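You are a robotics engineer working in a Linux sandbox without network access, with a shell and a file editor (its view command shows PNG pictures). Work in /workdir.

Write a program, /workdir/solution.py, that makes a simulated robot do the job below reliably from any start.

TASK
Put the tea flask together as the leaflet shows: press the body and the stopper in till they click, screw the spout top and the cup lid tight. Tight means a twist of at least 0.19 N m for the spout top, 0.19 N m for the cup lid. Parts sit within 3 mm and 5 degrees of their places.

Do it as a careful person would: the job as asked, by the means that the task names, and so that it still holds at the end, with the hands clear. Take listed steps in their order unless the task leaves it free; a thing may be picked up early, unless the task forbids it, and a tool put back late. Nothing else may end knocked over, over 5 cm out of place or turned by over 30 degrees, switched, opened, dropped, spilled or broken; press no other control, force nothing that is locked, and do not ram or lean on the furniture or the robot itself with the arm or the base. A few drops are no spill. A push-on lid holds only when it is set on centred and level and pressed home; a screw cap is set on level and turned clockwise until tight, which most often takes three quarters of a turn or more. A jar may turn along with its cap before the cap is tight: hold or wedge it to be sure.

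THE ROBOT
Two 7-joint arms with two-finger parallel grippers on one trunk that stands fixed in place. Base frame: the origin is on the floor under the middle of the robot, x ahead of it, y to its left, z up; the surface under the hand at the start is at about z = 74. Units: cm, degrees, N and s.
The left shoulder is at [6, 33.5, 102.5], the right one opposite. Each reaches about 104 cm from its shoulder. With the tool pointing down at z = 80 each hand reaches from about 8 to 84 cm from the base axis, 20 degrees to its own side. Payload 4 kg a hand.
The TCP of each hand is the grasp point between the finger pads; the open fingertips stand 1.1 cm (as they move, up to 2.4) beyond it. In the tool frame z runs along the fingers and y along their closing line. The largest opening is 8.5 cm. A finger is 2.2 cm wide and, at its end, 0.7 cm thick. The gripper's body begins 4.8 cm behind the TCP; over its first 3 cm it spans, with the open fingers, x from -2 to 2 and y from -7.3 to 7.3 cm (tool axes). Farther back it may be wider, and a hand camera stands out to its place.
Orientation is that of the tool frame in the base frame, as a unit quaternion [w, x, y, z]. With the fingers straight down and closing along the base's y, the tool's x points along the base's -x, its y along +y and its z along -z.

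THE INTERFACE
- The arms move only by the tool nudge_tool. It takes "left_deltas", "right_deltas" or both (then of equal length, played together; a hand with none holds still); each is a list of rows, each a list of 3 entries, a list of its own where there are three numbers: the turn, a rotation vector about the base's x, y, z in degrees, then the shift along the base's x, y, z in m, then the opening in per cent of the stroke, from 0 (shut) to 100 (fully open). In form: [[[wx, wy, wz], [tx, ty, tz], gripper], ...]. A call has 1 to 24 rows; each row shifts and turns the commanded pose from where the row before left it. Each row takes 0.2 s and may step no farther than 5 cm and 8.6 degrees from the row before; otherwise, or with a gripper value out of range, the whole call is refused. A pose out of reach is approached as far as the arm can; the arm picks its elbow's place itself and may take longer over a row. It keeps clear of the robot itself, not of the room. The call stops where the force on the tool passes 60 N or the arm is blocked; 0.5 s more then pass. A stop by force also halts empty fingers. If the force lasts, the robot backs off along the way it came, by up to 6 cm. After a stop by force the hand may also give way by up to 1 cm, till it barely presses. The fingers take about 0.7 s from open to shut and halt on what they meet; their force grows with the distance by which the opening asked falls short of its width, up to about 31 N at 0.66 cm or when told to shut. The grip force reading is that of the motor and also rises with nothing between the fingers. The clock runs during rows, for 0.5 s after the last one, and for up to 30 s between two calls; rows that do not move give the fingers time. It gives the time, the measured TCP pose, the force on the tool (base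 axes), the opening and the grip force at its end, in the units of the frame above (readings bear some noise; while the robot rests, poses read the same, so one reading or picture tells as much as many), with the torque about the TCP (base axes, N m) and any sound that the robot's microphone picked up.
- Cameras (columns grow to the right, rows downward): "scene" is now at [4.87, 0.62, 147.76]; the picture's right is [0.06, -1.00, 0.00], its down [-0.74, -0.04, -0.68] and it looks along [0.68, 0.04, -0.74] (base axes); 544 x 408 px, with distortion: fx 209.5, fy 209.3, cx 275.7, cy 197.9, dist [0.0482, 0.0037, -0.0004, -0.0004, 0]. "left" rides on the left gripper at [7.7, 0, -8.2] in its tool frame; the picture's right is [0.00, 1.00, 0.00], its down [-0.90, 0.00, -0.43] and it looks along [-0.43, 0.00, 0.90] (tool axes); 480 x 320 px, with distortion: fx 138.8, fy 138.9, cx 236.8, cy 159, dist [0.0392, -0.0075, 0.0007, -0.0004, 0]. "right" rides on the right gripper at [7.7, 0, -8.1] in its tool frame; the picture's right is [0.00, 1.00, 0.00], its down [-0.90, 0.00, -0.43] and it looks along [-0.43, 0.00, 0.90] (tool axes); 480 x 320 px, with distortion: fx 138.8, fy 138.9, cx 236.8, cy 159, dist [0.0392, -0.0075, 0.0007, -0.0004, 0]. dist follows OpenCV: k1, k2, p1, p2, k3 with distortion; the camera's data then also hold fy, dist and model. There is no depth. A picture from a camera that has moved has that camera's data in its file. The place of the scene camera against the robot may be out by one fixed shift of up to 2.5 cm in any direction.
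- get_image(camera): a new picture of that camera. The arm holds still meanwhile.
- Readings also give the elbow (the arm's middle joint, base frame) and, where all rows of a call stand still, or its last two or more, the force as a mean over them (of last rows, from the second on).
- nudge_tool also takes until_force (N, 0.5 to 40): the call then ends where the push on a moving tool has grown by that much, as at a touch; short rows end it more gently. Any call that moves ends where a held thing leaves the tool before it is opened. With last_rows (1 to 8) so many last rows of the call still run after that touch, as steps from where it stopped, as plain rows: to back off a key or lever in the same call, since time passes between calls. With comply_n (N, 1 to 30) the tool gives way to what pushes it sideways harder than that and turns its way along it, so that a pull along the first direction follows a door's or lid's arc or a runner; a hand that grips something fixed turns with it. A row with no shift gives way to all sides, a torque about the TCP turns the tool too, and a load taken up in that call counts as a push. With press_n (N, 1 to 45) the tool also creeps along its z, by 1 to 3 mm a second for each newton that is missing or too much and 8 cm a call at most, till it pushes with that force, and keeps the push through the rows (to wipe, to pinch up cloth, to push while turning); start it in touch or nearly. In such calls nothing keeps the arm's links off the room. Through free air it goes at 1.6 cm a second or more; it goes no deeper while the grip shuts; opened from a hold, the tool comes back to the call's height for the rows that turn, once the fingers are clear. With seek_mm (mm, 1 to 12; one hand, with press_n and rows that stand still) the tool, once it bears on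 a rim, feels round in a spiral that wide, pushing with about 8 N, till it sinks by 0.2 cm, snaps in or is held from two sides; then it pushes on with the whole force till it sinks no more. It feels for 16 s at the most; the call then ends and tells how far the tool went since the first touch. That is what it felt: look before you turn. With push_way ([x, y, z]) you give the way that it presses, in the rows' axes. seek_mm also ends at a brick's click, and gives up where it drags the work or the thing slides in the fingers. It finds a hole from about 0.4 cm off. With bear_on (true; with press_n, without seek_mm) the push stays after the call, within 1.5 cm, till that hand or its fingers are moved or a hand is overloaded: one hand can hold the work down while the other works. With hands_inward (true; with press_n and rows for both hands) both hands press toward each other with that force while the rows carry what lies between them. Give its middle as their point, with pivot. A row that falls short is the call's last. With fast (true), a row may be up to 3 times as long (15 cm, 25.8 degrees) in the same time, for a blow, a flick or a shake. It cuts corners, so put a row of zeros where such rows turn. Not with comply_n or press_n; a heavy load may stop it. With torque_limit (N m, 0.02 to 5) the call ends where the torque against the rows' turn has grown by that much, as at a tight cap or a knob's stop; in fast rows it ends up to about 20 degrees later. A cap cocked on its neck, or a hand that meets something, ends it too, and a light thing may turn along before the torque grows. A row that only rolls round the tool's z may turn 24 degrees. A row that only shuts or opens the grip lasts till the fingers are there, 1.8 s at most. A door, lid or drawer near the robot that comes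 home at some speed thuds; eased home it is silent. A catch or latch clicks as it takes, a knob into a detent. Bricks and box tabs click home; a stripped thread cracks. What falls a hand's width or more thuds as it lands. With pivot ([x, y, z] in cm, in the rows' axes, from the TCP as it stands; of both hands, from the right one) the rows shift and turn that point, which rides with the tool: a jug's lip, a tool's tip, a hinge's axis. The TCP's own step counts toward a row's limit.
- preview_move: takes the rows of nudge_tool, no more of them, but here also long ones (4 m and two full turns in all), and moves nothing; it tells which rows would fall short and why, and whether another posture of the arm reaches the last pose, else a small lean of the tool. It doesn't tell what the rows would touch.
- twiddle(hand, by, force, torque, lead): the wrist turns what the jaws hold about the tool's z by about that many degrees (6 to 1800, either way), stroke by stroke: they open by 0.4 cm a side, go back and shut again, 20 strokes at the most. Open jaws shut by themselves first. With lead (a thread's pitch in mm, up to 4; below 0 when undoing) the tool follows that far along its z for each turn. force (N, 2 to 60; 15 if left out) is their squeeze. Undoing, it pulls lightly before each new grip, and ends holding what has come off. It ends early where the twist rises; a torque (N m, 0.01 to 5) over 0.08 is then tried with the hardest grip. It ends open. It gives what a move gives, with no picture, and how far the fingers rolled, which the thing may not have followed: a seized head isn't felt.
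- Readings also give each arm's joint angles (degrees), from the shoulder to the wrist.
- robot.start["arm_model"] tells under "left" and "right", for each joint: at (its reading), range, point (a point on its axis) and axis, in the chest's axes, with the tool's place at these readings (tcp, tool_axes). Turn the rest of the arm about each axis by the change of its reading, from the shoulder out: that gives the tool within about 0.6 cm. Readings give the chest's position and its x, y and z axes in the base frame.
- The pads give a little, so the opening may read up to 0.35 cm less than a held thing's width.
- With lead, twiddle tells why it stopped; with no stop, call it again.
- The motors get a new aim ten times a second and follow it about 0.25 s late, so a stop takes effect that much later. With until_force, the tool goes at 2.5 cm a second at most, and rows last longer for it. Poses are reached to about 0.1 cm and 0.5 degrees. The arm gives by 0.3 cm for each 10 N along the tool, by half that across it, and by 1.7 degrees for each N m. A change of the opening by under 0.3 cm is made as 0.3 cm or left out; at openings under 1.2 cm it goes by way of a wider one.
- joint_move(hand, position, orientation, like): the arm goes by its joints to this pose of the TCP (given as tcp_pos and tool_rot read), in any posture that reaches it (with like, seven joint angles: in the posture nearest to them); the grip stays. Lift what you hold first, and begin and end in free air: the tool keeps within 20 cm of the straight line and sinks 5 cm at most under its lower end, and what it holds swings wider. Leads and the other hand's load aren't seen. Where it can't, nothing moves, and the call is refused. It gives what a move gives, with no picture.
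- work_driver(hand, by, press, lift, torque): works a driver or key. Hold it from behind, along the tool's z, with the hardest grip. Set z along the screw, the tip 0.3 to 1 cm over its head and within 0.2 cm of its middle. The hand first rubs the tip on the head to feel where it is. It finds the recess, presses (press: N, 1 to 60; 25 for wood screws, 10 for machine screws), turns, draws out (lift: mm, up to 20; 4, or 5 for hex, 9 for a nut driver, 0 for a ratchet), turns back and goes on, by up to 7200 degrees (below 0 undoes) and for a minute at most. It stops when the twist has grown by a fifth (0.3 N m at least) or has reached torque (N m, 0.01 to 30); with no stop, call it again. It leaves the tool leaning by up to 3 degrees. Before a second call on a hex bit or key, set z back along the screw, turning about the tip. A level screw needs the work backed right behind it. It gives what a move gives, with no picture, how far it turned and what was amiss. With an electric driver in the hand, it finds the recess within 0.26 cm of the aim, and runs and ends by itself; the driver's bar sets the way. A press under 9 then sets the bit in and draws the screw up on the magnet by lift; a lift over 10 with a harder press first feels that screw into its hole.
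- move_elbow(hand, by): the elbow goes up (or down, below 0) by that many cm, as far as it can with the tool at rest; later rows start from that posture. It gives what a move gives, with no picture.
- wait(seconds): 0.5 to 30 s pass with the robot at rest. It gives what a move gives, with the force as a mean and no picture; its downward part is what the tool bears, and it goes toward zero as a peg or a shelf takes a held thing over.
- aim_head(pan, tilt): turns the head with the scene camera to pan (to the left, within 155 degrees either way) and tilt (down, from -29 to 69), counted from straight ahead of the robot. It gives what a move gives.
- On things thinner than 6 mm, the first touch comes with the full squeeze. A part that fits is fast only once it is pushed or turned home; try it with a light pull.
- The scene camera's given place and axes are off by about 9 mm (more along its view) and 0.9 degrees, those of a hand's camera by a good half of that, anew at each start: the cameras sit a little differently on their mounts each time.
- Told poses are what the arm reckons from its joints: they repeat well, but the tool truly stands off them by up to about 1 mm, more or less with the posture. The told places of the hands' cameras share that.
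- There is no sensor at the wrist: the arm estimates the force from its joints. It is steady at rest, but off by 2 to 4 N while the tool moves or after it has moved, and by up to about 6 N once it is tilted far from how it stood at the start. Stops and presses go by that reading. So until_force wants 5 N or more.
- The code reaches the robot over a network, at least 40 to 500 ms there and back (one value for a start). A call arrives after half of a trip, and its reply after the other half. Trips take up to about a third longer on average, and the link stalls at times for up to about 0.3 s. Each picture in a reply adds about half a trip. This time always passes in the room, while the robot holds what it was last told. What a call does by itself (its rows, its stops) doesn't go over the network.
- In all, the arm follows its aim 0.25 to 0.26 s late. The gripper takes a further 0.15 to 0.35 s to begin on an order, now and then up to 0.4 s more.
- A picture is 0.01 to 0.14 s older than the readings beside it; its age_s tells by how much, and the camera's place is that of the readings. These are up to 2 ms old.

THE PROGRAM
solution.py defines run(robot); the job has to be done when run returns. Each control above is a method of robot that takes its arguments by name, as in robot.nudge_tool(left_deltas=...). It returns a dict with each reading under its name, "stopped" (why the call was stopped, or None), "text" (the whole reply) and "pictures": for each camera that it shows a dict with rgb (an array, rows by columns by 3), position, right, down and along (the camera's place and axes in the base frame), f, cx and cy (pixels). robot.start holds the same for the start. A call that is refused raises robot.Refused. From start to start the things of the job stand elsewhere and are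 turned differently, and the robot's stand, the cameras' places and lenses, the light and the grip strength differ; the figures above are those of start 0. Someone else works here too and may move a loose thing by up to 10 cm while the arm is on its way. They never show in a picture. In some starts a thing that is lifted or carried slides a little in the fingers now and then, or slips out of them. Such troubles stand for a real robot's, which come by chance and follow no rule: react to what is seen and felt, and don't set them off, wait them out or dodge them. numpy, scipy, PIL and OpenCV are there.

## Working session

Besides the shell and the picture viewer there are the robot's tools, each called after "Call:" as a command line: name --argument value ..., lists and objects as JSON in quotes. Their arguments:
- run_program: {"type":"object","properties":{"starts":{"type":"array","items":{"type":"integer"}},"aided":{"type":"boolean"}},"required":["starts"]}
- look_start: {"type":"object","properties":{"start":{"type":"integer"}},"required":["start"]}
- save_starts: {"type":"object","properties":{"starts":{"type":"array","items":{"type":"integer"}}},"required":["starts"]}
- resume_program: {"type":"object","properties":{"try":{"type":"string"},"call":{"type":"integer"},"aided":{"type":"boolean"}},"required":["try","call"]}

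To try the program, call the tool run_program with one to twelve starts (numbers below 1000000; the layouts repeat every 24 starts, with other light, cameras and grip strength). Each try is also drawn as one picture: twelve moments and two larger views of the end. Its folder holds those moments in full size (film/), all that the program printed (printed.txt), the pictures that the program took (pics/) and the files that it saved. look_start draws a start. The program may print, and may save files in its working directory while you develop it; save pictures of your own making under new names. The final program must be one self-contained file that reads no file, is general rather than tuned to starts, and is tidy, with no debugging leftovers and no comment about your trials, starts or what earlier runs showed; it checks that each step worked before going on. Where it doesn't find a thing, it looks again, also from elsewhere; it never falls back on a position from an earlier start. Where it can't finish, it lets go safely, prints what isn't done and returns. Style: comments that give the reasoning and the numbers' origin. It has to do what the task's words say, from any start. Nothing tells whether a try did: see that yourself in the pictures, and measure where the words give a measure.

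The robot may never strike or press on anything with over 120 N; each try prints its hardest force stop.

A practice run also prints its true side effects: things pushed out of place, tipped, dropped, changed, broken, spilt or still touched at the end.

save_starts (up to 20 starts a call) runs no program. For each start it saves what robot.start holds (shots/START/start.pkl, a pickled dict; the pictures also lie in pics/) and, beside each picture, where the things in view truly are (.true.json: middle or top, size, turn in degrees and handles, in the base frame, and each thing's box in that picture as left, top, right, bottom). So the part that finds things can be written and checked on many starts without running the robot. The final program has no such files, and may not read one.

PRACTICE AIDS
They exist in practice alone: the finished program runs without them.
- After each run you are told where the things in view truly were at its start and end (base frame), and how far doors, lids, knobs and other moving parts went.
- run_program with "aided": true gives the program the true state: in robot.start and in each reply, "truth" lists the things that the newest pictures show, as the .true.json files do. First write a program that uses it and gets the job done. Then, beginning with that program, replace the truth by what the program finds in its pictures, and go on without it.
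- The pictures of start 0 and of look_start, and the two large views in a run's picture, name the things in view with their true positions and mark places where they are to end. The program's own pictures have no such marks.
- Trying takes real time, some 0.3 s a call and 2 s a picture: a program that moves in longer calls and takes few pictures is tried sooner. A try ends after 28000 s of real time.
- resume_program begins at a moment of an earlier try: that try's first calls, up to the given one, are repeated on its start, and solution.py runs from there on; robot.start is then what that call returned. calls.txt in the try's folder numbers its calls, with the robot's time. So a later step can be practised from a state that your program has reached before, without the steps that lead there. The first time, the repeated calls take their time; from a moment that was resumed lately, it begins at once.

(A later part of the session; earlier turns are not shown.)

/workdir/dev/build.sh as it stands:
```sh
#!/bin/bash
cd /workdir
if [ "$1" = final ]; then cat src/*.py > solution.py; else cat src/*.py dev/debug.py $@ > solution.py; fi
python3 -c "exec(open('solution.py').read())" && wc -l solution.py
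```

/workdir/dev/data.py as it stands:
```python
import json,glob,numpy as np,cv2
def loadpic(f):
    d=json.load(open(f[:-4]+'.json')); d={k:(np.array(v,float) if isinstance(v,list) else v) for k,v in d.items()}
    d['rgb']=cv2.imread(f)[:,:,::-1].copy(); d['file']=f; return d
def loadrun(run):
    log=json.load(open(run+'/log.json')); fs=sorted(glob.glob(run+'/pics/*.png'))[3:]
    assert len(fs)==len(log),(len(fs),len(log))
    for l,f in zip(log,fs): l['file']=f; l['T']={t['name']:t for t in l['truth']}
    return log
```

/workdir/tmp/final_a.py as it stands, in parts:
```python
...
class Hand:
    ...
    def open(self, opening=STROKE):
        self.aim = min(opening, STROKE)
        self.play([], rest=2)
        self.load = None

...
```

```bash
cd /workdir; python3 -c "
from PIL import Image
import glob
fs=sorted(glob.glob('runs/026_start1018/pics/*.png'))
fs=[f for f in fs if '000_' not in f or 'scene' in f]
W,H=544,408
im=Image.new('RGB',(4*480,3*360))
for i,f in enumerate(fs):
    a=Image.open(f).convert('RGB'); a.thumbnail((480,360)); im.paste(a,((i%4)*480,(i//4)*360))
im.save('tmp/a.png')
"; cat dev/vt.py | head -60; cat dev/lp.py
```

```text
import sys,glob,json,numpy as np,cv2
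sys.path.insert(0,'/workdir/dev')
src=''.join(open(f).read() for f in sorted(glob.glob('/workdir/src/*.py')))
exec(compile(src,'sol','exec'))
from data import loadpic,loadrun
NM={'flask boot':BOOT,'flask body':BODY,'cork sleeve':SLEEVE,'carry ring':RING,'tea basket':BASKET,'strainer lid':LID,'spout top':SPOUT,'stopper':STOPPER,'cup lid':CUP}
def q2R(q): return Rotation.from_quat([q[1],q[2],q[3],q[0]]).as_matrix()
def truepose(t):
    P=NM[t['name']]; c=np.array(t['centre'])
    R=leaning(t['yaw'],t['tilt'])
    if P is RING: c=c-1.55*heading(t['yaw'])
    return Pose(c-R@P.middle,R)
CAM=Pose(np.array([7.7,0,-8.15]),np.column_stack([[0,1,0],[-.9028,0,-.43],[-.43,0,.9028]]))
def overlay(pic,items,scale=6,size=None,others=()):
    part,pose=items[0][:2]
    c=pic.project(pose.world(part.middle)); s=size or int(max(14,1.25*np.linalg.norm(part.hull-part.middle,axis=1).max()/pic.pixel_size(pose.world(part.middle))))
    k=300/(2*s)
    M=np.array([[k,0,-k*(c[0]-s)],[0,k,-k*(c[1]-s)]])
    im=cv2.warpAffine(pic.rgb,M,(300,300),flags=cv2.INTER_CUBIC).clip(0,255); im=(255*(im/255)**0.8).astype(np.uint8)
    for it,col in zip(items,[(0,255,0),(255,0,255),(255,255,0)]):
        pts,uv,n,w,sh=visible_edges(pic,it[0],it[1],others)
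        for u in uv: cv2.circle(im,tuple(int(x) for x in (16*(M@[*u,1]))),12,col,-1,cv2.LINE_AA,4)
    return im
def sheet(ims,cols,out='/workdir/tmp/a.png'):
    while len(ims)%cols: ims.append(np.zeros_like(ims[0]))
    cv2.imwrite(out,np.vstack([np.hstack(ims[i:i+cols]) for i in range(0,len(ims),cols)])[:,:,::-1])
def label(im,t):
    cv2.putText(im,t,(3,14),0,0.5,(0,0,0),3); cv2.putText(im,t,(3,14),0,0.5,(255,255,0),1); return im
def boxes_from(l,own):
    out=[]
    for h in ('left','right'):
        b=hand_boxes(l[h+'_grip_width'])
        out.append((Pose(np.array(l[h+'_tcp_pos']),q2R(l[h+'_tool_rot'])),b[:-4] if h==own else b))
    return out
import pickle,os
GW={'flask boot':6.2,'cork sleeve':5.9,'carry ring':5.4,'tea basket':4.2,'strainer lid':1.2,'spout top':5.5,'stopper':2.4,'cup lid':5.5,'flask body':5.2}
def corr(pic,c): pic.pose=pic.told@Pose(np.array(c[:3]),turn(np.array(c[3:])))
def entries(run):
    """(picture, list of (part, true pose, held), tag)"""
    out=[]
    for l in loadrun(run):
        shot=loadpic(l['file']); cam=l['cam']; tag=l['tag']; n,_,k=tag.rpartition(' ')
        held=n if k in('gripped','lifted','carried','mid','under') or (k in('low','high') and '015' in run) else None
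        if 'left_tcp_pos' in l: bx=boxes_from(l,cam)
        else: bx=[]
        pic=Picture(cam,shot,bx); pic.file=l['file']
        if not bx and cam!='scene':
            w=GW[n]+(0 if held else 2) if n in GW else 8.5
            pic.robot_boxes=[(pic.told@CAM.inverse(),hand_boxes(min(w,8.5))[:-4])]
        items=[]
        for name,t in l['T'].items():
            if name not in NM: continue
            t=dict(t)
            if name=='flask body':
                if held==name and '015' in run: t['yaw']=0
                elif t['tilt']>45: t['yaw']=BODYYAW[run]
            elif t['tilt']>8: continue
            elif t['tilt']<3: t['tilt']=0
            items.append((NM[name],truepose(t),held==name))
        out.append((pic,items,tag))
exec(open('/workdir/dev/vt.py').read())
from data import loadpic
def partof(k): return {p.name:p for p in PARTS}[k] if isinstance(k,str) else assembled(PARTS[:k])
def getpic(run,n):
    D=pickle.load(open(run+'/pics.pkl','rb')); d=[x for x in D if x['n']==n][0]
    fs=sorted(glob.glob(run+'/pics/*.png'))[3:]
    if len(fs)>len(D): fs=fs[len(fs)-len(D):]
    pic=Picture(d['cam'],loadpic(fs[n-1]),[(Pose(*f),b) for f,b in d['boxes']]); corr(pic,d['error']); pic.file=fs[n-1]
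    lf=None
    if d['leaflet']: lf=Leaflet(d['leaflet'][0],bearing(d['leaflet'][1][:,0]))
    pic.survey_table(lf,0.3); d['P']={partof(k):Pose(*v) for k,v in d['poses'].items()}
    return pic,d
def draw(run,n,scale=2):
    pic,d=getpic(run,n); im=cv2.resize((255*(pic.rgb/255)**0.8).astype(np.uint8),None,fx=scale,fy=scale,interpolation=cv2.INTER_CUBIC)
    items=[(P,q,(0,255,0),pic.pose) for P,q in d['P'].items() if not any(f[1]==(P.name if P in PARTS else len(P.outlines)) for f in d['fits'])]
    best={}
    for who,k,p0,p1,m,s,cp in d['fits']:
        if k not in best or m>best[k][0]+0.02: best[k]=(m,p1,cp)
    items+=[(partof(k),Pose(*p1),[(255,0,255),(255,255,0),(0,255,255)][i%3],Pose(*cp)) for i,(k,(m,p1,cp)) in enumerate(best.items())]
    for P,q,col,cp in items:
        pic.pose=cp
        for u in visible_edges(pic,P,q,[(A,a) for A,a,_,_ in items if A is not P and A in PARTS])[1]: cv2.circle(im,tuple(int(x) for x in (16*((u+.5)*scale-.5))),10,col,-1,cv2.LINE_AA,4)
    return im
if __name__=='__main__':
    # lp.py cols scale run:n[@x0,y0,x1,y1] ...
    ims=[]; sc=float(sys.argv[2])
    for a in sys.argv[3:]:
        crop=None
        if '@' in a: a,c=a.split('@'); crop=[int(int(x)*sc) for x in c.split(',')]
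        r,n=a.split(':'); im=draw(glob.glob(f'runs/{r}')[0],int(n),sc)
        if crop: im=im[crop[1]:crop[3],crop[0]:crop[2]].copy()
        ims.append(label(im,a))
    H=max(i.shape[0] for i in ims); W=max(i.shape[1] for i in ims)
    sheet([np.pad(i,((0,H-i.shape[0]),(0,W-i.shape[1]),(0,0))) for i in ims],int(sys.argv[1]))
```

View /workdir/tmp/a.png

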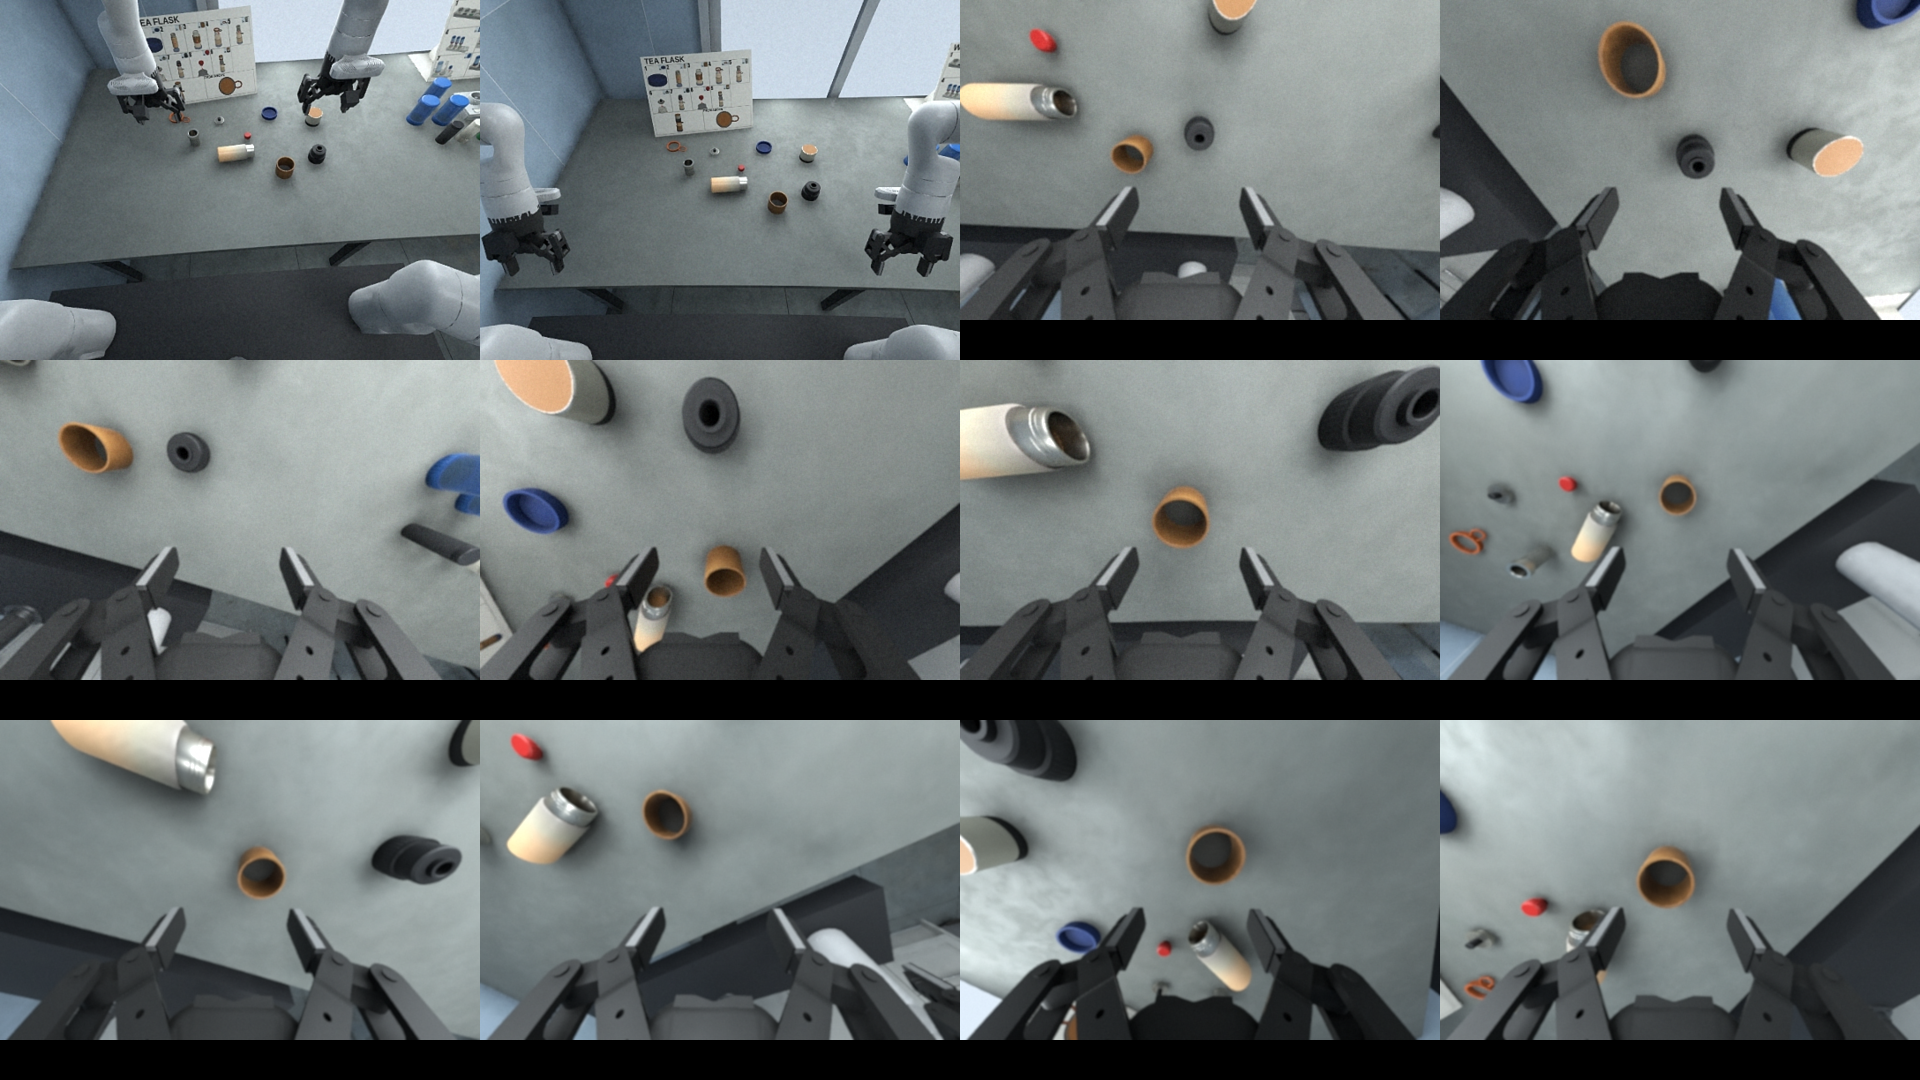

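```bash
cd /workdir; dev/build.sh
```

```text
1943 solution.py
```

Call:
run_program --starts '[1008,1012,1018]' --aided true

```text
start 1008: the program ran to its end; ended at 848 s after 331 calls; force stops 0; side effects: none; picture: runs/027_start1008/film.png
truly, at the start (base frame, cm): flask boot middle [60.9, 18.6, 74.8], turned 133.0 degrees; cork sleeve middle [70.4, 35.5, 76.4], turned -98.0 degrees; carry ring middle [57.8, -7.0, 74.4], turned 99.0 degrees; tea basket middle [74.3, 4.9, 77.0], turned 33.0 degrees; strainer lid middle [77.6, -30.8, 75.0], turned -120.0 degrees; flask body middle [85.2, 19.8, 76.6], turned -137.0 degrees; spout top middle [71.1, 14.8, 76.8], turned -123.0 degrees; stopper middle [79.1, -14.0, 75.0], turned 16.0 degrees; cup lid middle [70.0, -12.5, 76.4], turned 89.0 degrees
truly, at the end (base frame, cm): flask boot middle [43.2, -5.2, 74.8], turned 110.0 degrees; cork sleeve middle [43.1, -5.3, 78.0], turned -116.0 degrees; carry ring middle [41.7, -4.6, 84.6], turned 157.0 degrees; flask body middle [43.2, -5.2, 80.6], turned -102.0 degrees; spout top middle [43.2, -5.2, 87.9], turned -118.0 degrees; stopper middle [43.2, -5.2, 90.9], turned 68.0 degrees; cup lid middle [43.2, -5.2, 90.3], turned 142.0 degrees
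848 the flask is together
cpu 46 pics 74 calls 331

start 1012: the program ran to its end; ended at 816 s after 321 calls; force stops 0; side effects: none; picture: runs/027_start1012/film.png
truly, at the start (base frame, cm): flask boot middle [60.5, 5.6, 74.8], turned 75.0 degrees; cork sleeve middle [59.3, 40.5, 76.4], turned -79.0 degrees; carry ring middle [72.1, 7.4, 74.4], turned -123.0 degrees; tea basket middle [71.3, -5.2, 77.0], turned -70.0 degrees; strainer lid middle [56.2, -24.1, 75.0], turned -63.0 degrees; flask body middle [56.2, 19.0, 76.6], turned 14.0 degrees; spout top middle [66.8, 28.4, 76.8], turned 82.0 degrees; stopper middle [38.6, 4.7, 75.0], turned -123.0 degrees; cup lid middle [61.5, -12.0, 76.4], turned 24.0 degrees
truly, at the end (base frame, cm): flask boot middle [43.0, -5.0, 74.8], turned 76.0 degrees; cork sleeve middle [43.0, -5.0, 78.0], turned -86.0 degrees; carry ring middle [41.4, -5.1, 84.6], turned -172.0 degrees; flask body middle [42.9, -5.0, 80.6], turned -83.0 degrees; spout top middle [42.9, -5.0, 87.9], turned 82.0 degrees; stopper middle [42.9, -5.0, 90.9], turned -6.0 degrees; cup lid middle [42.9, -5.0, 90.3], turned 75.0 degrees
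182 the fingers didn't get hold of the tea basket
191 the tea basket isn't where it was
815 the flask is together
cpu 51 pics 76 calls 321

start 1018: the program ran to its end; ended at 782 s after 323 calls; force stops 0; side effects: none; picture: runs/027_start1018/film.png
truly, at the start (base frame, cm): flask boot middle [74.8, -17.3, 74.8], turned 2.0 degrees; cork sleeve middle [47.9, -19.0, 76.4], turned -108.0 degrees; carry ring middle [75.5, 17.8, 74.4], turned -111.0 degrees; tea basket middle [62.4, 11.4, 77.0], turned -20.0 degrees; strainer lid middle [72.8, 2.4, 75.0], turned -86.0 degrees; flask body middle [55.3, -3.1, 76.6], turned -89.0 degrees; spout top middle [52.8, -31.0, 76.8], turned -31.0 degrees; stopper middle [63.7, -7.8, 75.0], turned -140.0 degrees; cup lid middle [69.9, -33.4, 76.4], turned -91.0 degrees; leaflet middle [94.0, 8.2, 87.3], turned -82.0 degrees
truly, at the end (base frame, cm): flask boot middle [43.1, -5.1, 74.8], turned -20.0 degrees; cork sleeve middle [43.0, -5.1, 78.0], turned -61.0 degrees; carry ring middle [41.5, -4.7, 84.6], turned 164.0 degrees; flask body middle [43.1, -5.2, 80.6], turned -37.0 degrees; spout top middle [43.1, -5.2, 87.9], turned 31.0 degrees; stopper middle [43.1, -5.2, 90.9], turned -75.0 degrees; cup lid middle [43.1, -5.2, 90.3], turned -33.0 degrees
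782 the flask is together
cpu 47 pics 74 calls 323
```

```bash
cd /workdir; grep -v '   \. ' runs/027_start1018/log.txt | head -75 | cut -c1-220; python3 -c "
from PIL import Image
import glob
fs=sorted(glob.glob('runs/027_start1018/pics/*.png'))
fs=[f for f in fs if '000_' not in f or 'scene' in f][:12]
im=Image.new('RGB',(4*400,3*280))
for i,f in enumerate(fs):
    a=Image.open(f).convert('RGB'); a.thumbnail((400,280)); im.paste(a,((i%4)*400,(i//4)*280))
im.save('tmp/a.png')
"; cat dev/data.py | head -40
```

```text
  18.7 c6   pic 1 scene call 6
  18.7 c6   record boot [ 74.51 -16.19  74.  ] 0 5.0 err[-0.29  1.11 -0.  ] tilt0
  18.7 c6   record stopper [63.47 -6.52 74.  ] 0 5.0 err[-0.23  1.28 -0.  ] tilt0
  18.7 c6   record cork sleeve [ 47.45 -17.76  74.  ] 0 5.0 err[-0.45  1.24 -0.  ] tilt0
  18.7 c6   record spout top [ 52.44 -29.97  74.  ] 0 5.0 err[-0.36  1.03 -0.  ] tilt0
  18.7 c6   record carry ring [75.5  20.57 74.  ] 0 5.0 err[-0.55  1.32 -0.  ] tilt0
  18.7 c6   record cup lid [ 69.78 -32.55  74.  ] 0 5.0 err[-0.12  0.85  0.  ] tilt0
  18.7 c6   record body [54.63  4.36 76.6 ] 90 5.0 err[-0.16  1.28 -0.  ] tilt90
  18.7 c6   record tea basket [62.25 12.77 74.  ] 0 5.0 err[-0.15  1.37  0.05] tilt0
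  18.7 c6   record strainer lid [72.89  3.69 74.  ] 0 5.0 err[0.09 1.29 0.02] tilt0
  33.0 c8   pic 2 right call 8
  33.0 c8     locate spout top 0.71 D28 err[-0.29  0.72 -0.  ] tilt0
  33.0 c8     locate cork sleeve 0.58 D31 err[-0.22  0.77 -0.  ] tilt0
  37.3 c10   pic 3 right call 10
  37.3 c10     locate cork sleeve 0.61 D22 err[-0.72  0.11  0.  ] tilt0
  37.3 c10     locate spout top 0.73 D23 err[-0.79  0.03 -0.  ] tilt0
  37.3 c10     locate cup lid 0.67 D30 err[-0.66 -0.13  0.  ] tilt0
  41.1 c12   pic 4 right call 12
  41.1 c12     locate spout top 0.74 D27 err[-0.05  0.09 -0.  ] tilt0
  41.1 c12     locate cork sleeve 0.66 D33 err[-0.02  0.19 -0.  ] tilt0
  45.7 c14   pic 5 right call 14
  45.7 c14     locate spout top 0.76 D19 err[-0.06 -0.   -0.  ] tilt0
  45.7 c14     locate cork sleeve 0.63 D25 err[-0.07  0.08 -0.  ] tilt0
  49.3 c16   pic 6 right call 16
  49.3 c16     locate spout top 0.74 D19 err[-0.11  0.04 -0.  ] tilt0
  49.3 c16 CAL {'left': (0, [0.0, 0.0, 0.0, 0.0, 0.0, 0.0]), 'right': (7, [0.61, 0.07, -0.06, 0.36, 0.21, -0.3]), 'scene': (0, [0.0, 0.0, 0.0, 0.0, 0.0, 0.0])}
  58.8 c19   pic 7 left call 19
  58.8 c19     locate spout top 0.69 D27 err[-0.31 -0.05 -0.  ] tilt0
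  58.8 c19     locate cork sleeve 0.49 D27 err[-0.28 -0.02 -0.  ] tilt0
  62.9 c21   pic 8 left call 21
  62.9 c21     locate cork sleeve 0.53 D22 err[-0.23 -0.06 -0.  ] tilt0
  62.9 c21     locate spout top 0.76 D28 err[-0.27 -0.36 -0.  ] tilt0
  66.5 c23   pic 9 left call 23
  66.5 c23     locate cork sleeve 0.45 D27 err[ 0.06 -0.06  0.  ] tilt0
  70.9 c25   pic 10 left call 25
  70.9 c25     locate cork sleeve 0.53 D19 err[-0.17 -0.06  0.  ] tilt0
  70.9 c25     locate spout top 0.59 D21 err[-0.24 -0.2  -0.  ] tilt0
  70.9 c25     locate stopper 0.67 D29 err[-0.07 -0.27 -0.  ] tilt0
  74.6 c27   pic 11 left call 27
  74.6 c27     locate cork sleeve 0.56 D19 err[-0.01 -0.01  0.  ] tilt0
  74.6 c27 CAL {'left': (3, [-0.01, -0.08, -0.29, 0.01, -0.13, -0.06]), 'right': (7, [0.61, 0.07, -0.06, 0.36, 0.21, -0.3]), 'scene': (0, [0.0, 0.0, 0.0, 0.0, 0.0, 0.0])}
  79.6 c29   pic 12 left call 29
  79.6 c29     locate carry ring 0.66 D22 err[-0.1  -0.07  0.  ] tilt0
  79.6 c29     locate strainer lid 0.54 D29 err[-0.32 -0.3   0.02] tilt0
  82.7 c31   pic 13 left call 31
  82.7 c31     locate tea basket 0.67 D27 err[-0.11 -0.02  0.05] tilt0
  82.7 c31     locate strainer lid 0.69 D28 err[-0.01 -0.2   0.03] tilt0
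  82.7 c31     locate carry ring 0.65 D29 err[ 0.13 -0.09  0.  ] tilt0
  82.7 c31     locate body 0.59 D29 err[-0.23 -0.26  0.  ] tilt90
  82.7 c31     locate stopper 0.77 D33 err[-0.15 -0.28 -0.  ] tilt0
  94.0 c34   pic 14 right call 34
  94.0 c34     locate boot 0.46 D23 err[-0.06  0.19 -0.  ] tilt0
  94.0 c34     locate strainer lid 0.54 D30 err[-0.11  0.25  0.02] tilt0
  97.8 c36   pic 15 right call 36
  97.8 c36     locate spout top 0.72 D27 err[-0.13  0.07 -0.  ] tilt0
  97.8 c36     locate cork sleeve 0.52 D31 err[-0.12  0.11  0.  ] tilt0
 101.2 c38   pic 16 right call 38
 101.2 c38     locate cup lid 0.55 D26 err[-0.22  0.    0.  ] tilt0
 101.2 c38     locate boot 0.78 D30 err[-0.04 -0.02 -0.  ] tilt0
 101.2 c38 CAL {'left': (8, [-0.22, -0.35, -0.15, -0.62, 0.32, -0.33]), 'right': (9, [0.6, 0.09, -0.07, 0.42, 0.24, -0.32]), 'scene': (8, [1.85, -0.21, 0.9, -0.05, -0.35, 0.05])}
 101.2 c38 PICK stopper right [63.55 -8.08 77.36] [ 4.  0. -0.] 0.1
 106.2 c40   pic 17 right call 40
 106.2 c40     locate stopper 0.79 D18 err[-0.05  0.01 -0.  ] tilt0
 106.2 c40     locate boot 0.76 D19 err[-0.   -0.07  0.  ] tilt0
 106.2 c40     locate strainer lid 0.57 D20 err[-0.09  0.16  0.02] tilt0
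 114.5 c44 SET [52.5 11.5 74. ] 0 [44. -0. -0.]
 121.7 c47   record stopper [52.5 11.5 74. ] 0 2.0 err[-0.1 -0.1  0. ] tilt0
 125.1 c50   pic 18 right call 50
 125.1 c50     locate tea basket 0.59 D18 err[-0.05 -0.07  0.05] tilt0
 125.1 c50     locate stopper 0.77 D18 err[-0.06 -0.03 -0.  ] tilt0
 125.1 c50     locate strainer lid 0.59 D26 err[ 0.22 -0.22  0.02] tilt0
 125.1 c50 PICK cork sleeve left [ 47.89 -19.01  78.93] [-51.   0.  -0.] 0.0
 137.5 c54   pic 19 left call 54
 137.5 c54     locate cork sleeve 0.56 D20 err[ 0.06 -0.    0.  ] tilt0
 145.9 c58 SET [43.5  7.  74. ] 0 [-35.  -0.  -0.]
import json,glob,numpy as np,cv2
def loadpic(f):
    d=json.load(open(f[:-4]+'.json')); d={k:(np.array(v,float) if isinstance(v,list) else v) for k,v in d.items()}
    d['rgb']=cv2.imread(f)[:,:,::-1].copy(); d['file']=f; return d
def loadrun(run):
    log=json.load(open(run+'/log.json')); fs=sorted(glob.glob(run+'/pics/*.png'))[3:]
    assert len(fs)==len(log),(len(fs),len(log))
    for l,f in zip(log,fs): l['file']=f; l['T']={t['name']:t for t in l['truth']}
    return log
```

View /workdir/tmp/a.png

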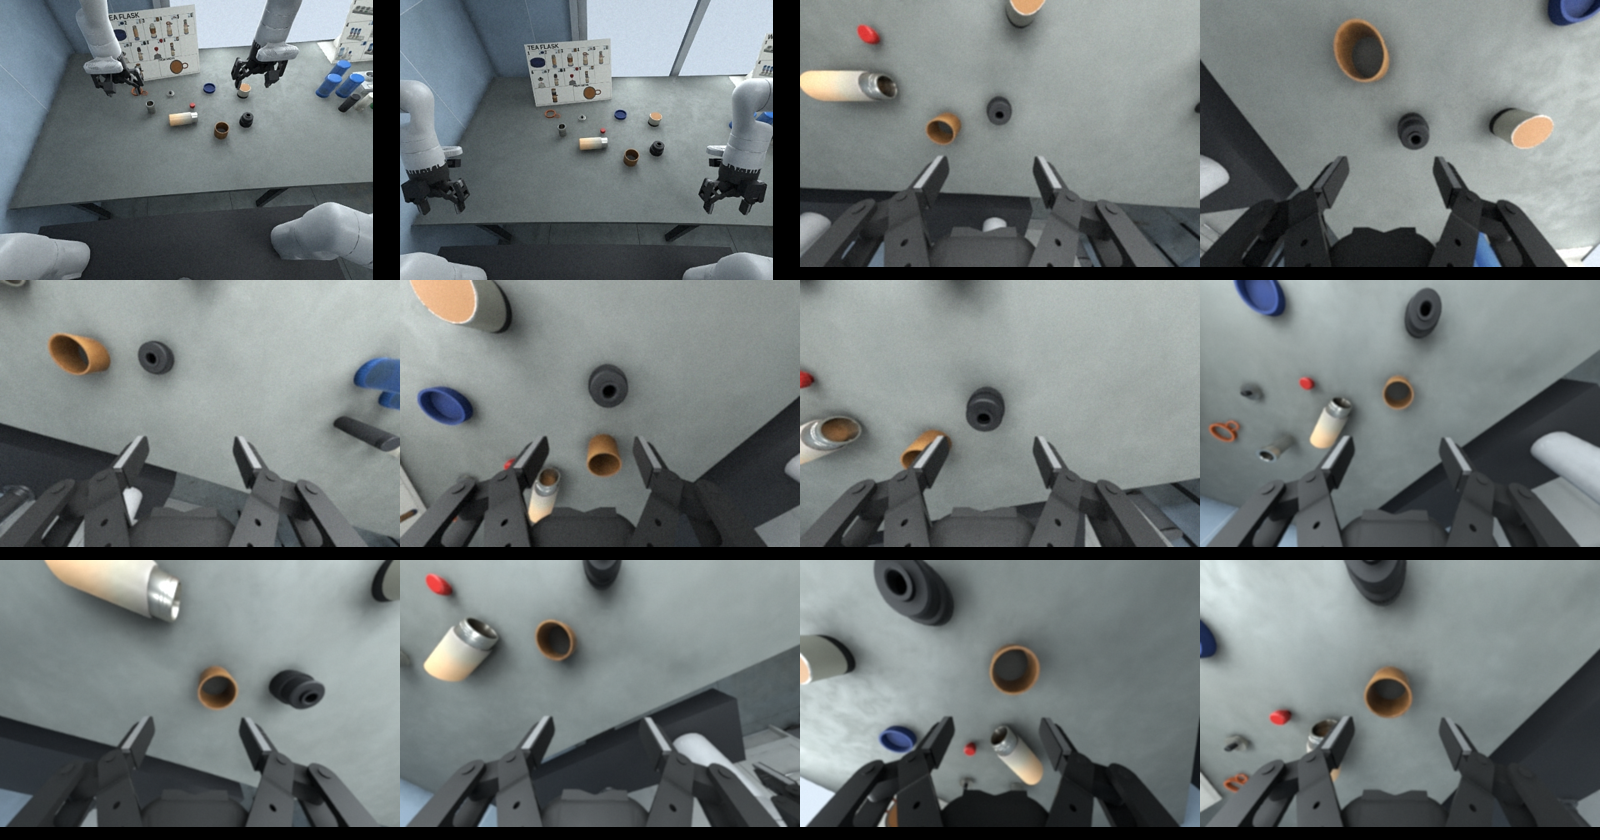

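```bash
cd /workdir; grep -v '   \. ' runs/027_start1008/log.txt | head -62 | cut -c1-200; grep 'locate spout' runs/027_start1008/log.txt | cut -c1-80 | tail -12; python3 -c "
from PIL import Image
import glob
fs=sorted(glob.glob('runs/026_start1008/pics/*.png'))
fs=[f for f in fs if '000_' not in f][:24]
im=Image.new('RGB',(5*390,5*262))
for i,f in enumerate(fs):
    a=Image.open(f).convert('RGB'); a.thumbnail((390,262)); im.paste(a,((i%5)*390,(i//5)*262))
im.save('tmp/a.png')
"
```

```text
  18.7 c6   pic 1 scene call 6
  18.7 c6   record boot [60.34 20.8  74.  ] 0 5.0 err[-0.56  2.2  -0.  ] tilt0
  18.7 c6   record stopper [ 77.57 -11.77  74.  ] 0 5.0 err[-1.53  2.23 -0.  ] tilt0
  18.7 c6   record cork sleeve [70.2  37.71 74.  ] 0 5.0 err[-0.2   2.21 -0.  ] tilt0
  18.7 c6   record spout top [70.54 16.88 74.  ] 0 5.0 err[-0.56  2.08  0.  ] tilt0
  18.7 c6   record carry ring [57.04 -6.22 74.  ] 0 5.0 err[-1.01  2.31 -0.  ] tilt0
  18.7 c6   record cup lid [ 69.06 -10.34  74.  ] 0 5.0 err[-0.94  2.16  0.  ] tilt0
  18.7 c6   record body [90.35 24.14 76.6 ] 90 5.0 err[-0.54  1.87 -0.  ] tilt90
  18.7 c6   record tea basket [73.87  6.95 74.  ] 0 5.0 err[-0.43  2.05  0.05] tilt0
  18.7 c6   record strainer lid [ 76.55 -28.6   74.  ] 0 5.0 err[-1.05  2.2   0.02] tilt0
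  32.1 c8   pic 2 right call 8
  32.1 c8     locate cup lid 0.61 D28 err[-0.15  0.31  0.  ] tilt0
  32.1 c8     locate stopper 0.82 D29 err[-0.24  0.27 -0.  ] tilt0
  32.1 c8     locate carry ring 0.64 D30 err[-0.09  0.15  0.  ] tilt0
  32.1 c8     locate tea basket 0.49 D32 err[-0.26 -0.12  0.05] tilt0
  36.7 c10   pic 3 right call 10
  36.7 c10     locate cup lid 0.64 D22 err[-0.39  0.35 -0.  ] tilt0
  36.7 c10     locate carry ring 0.71 D23 err[-0.08 -0.04 -0.  ] tilt0
  36.7 c10     locate stopper 0.71 D26 err[-0.49  0.17 -0.  ] tilt0
  40.5 c12   pic 4 right call 12
  40.5 c12     locate cup lid 0.60 D27 err[-0.23  0.07  0.  ] tilt0
  40.5 c12     locate stopper 0.81 D26 err[-0.12  0.   -0.  ] tilt0
  40.5 c12     locate strainer lid 0.60 D29 err[0.01 0.04 0.03] tilt0
  40.5 c12     locate carry ring 0.75 D32 err[-0.08 -0.12 -0.  ] tilt0
  45.5 c14   pic 5 right call 14
  45.5 c14     locate cup lid 0.60 D19 err[-0.08  0.17  0.  ] tilt0
  45.5 c14     locate stopper 0.77 D20 err[ 0.   0.1 -0. ] tilt0
  49.3 c16   pic 6 right call 16
  49.3 c16     locate cup lid 0.66 D19 err[-0.11  0.08  0.  ] tilt0
  49.3 c16     locate stopper 0.83 D18 err[-0.03  0.02 -0.  ] tilt0
  49.3 c16     locate strainer lid 0.58 D25 err[ 0.01 -0.01  0.02] tilt0
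  49.3 c16     locate carry ring 0.80 D26 err[-0.09  0.02  0.  ] tilt0
  49.3 c16 CAL {'left': (0, [0.0, 0.0, 0.0, 0.0, 0.0, 0.0]), 'right': (13, [0.15, 0.05, -0.41, 0.0, 0.05, 0.2]), 'scene': (0, [0.0, 0.0, 0.0, 0.0, 0.0, 0.0])}
  59.8 c19   pic 7 left call 19
  59.8 c19     locate spout top 0.72 D26 err[-0.44 -0.38  0.  ] tilt0
  59.8 c19     locate boot 0.68 D26 err[-0.36 -0.2  -0.  ] tilt0
  59.8 c19     locate cork sleeve 0.63 D30 err[-0.37 -0.2   0.  ] tilt0
  64.5 c21   pic 8 left call 21
  64.5 c21     locate boot 0.79 D21 err[ 0.1  -0.46  0.  ] tilt0
  64.5 c21     locate spout top 0.61 D25 err[ 0.23 -0.68  0.  ] tilt0
  64.5 c21     locate tea basket 0.69 D32 err[ 0.4  -1.05  0.05] tilt0
  68.6 c23   pic 9 left call 23
  68.6 c23     locate boot 0.78 D25 err[-0.02 -0.01  0.  ] tilt0
  68.6 c23     locate carry ring 0.82 D31 err[-0.12 -0.14  0.  ] tilt0
  73.4 c25   pic 10 left call 25
  73.4 c25     locate spout top 0.66 D19 err[-0.17  0.    0.  ] tilt0
  73.4 c25     locate boot 0.77 D17 err[-0.21  0.05  0.  ] tilt0
  77.5 c27   pic 11 left call 27
  77.5 c27     locate boot 0.83 D17 err[-0.12  0.07  0.  ] tilt0
  77.5 c27 CAL {'left': (11, [-0.29, -0.38, 0.01, -0.3, -0.34, -0.1]), 'right': (13, [0.15, 0.05, -0.41, 0.0, 0.05, 0.2]), 'scene': (0, [0.0, 0.0, 0.0, 0.0, 0.0, 0.0])}
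  81.5 c29   pic 12 left call 29
  81.5 c29     locate cork sleeve 0.52 D26 err[-0.16  0.04 -0.  ] tilt0
  81.5 c29     locate spout top 0.76 D33 err[-0.19  0.06  0.  ] tilt0
  85.0 c31   pic 13 left call 31
  85.0 c31     locate body 0.72 D28 err[-0.07  0.02 -0.  ] tilt90
  90.1 c33   pic 14 left call 33
  90.1 c33     locate tea basket 0.70 D27 err[-0.13  0.03  0.05] tilt0
  90.1 c33     locate spout top 0.69 D30 err[-0.16  0.06  0.  ] tilt0
  90.1 c33     locate cup lid 0.72 D32 err[-0.13  0.03  0.  ] tilt0
  90.1 c33     locate body 0.73 D34 err[-0.05  0.05 -0.  ] tilt90
  90.1 c33     locate stopper 0.80 D33 err[-0.09  0.   -0.  ] tilt0
 101.0 c36   pic 15 right call 36
  59.8 c19     locate spout top 0.72 D26 err[-0.44 -0.38  0.  ] tilt0
  64.5 c21     locate spout top 0.61 D25 err[ 0.23 -0.68  0.  ] tilt0
  73.4 c25     locate spout top 0.66 D19 err[-0.17  0.    0.  ] tilt0
  81.5 c29     locate spout top 0.76 D33 err[-0.19  0.06  0.  ] tilt0
  90.1 c33     locate spout top 0.69 D30 err[-0.16  0.06  0.  ] tilt0
 226.4 c89     locate spout top 0.76 D26 err[-0.2   0.06  0.  ] tilt0
 261.6 c103     locate spout top 0.65 D28 err[-0.08  0.03 -0.  ] tilt0
 273.8 c107     locate spout top 0.61 D15 err[-0.2   0.03  0.  ] tilt0
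 391.7 c152     locate spout top 0.71 D25 err[-0.14  0.04  0.  ] tilt0
 434.6 c173     locate spout top 0.79 D29 err[-0.12  0.03  0.  ] tilt0
 522.4 c220     locate spout top 0.73 D25 err[-0.14  0.06 -0.  ] tilt0
 599.7 c261     locate spout top 0.78 D19 err[-0.13  0.03  0.  ] tilt0
```

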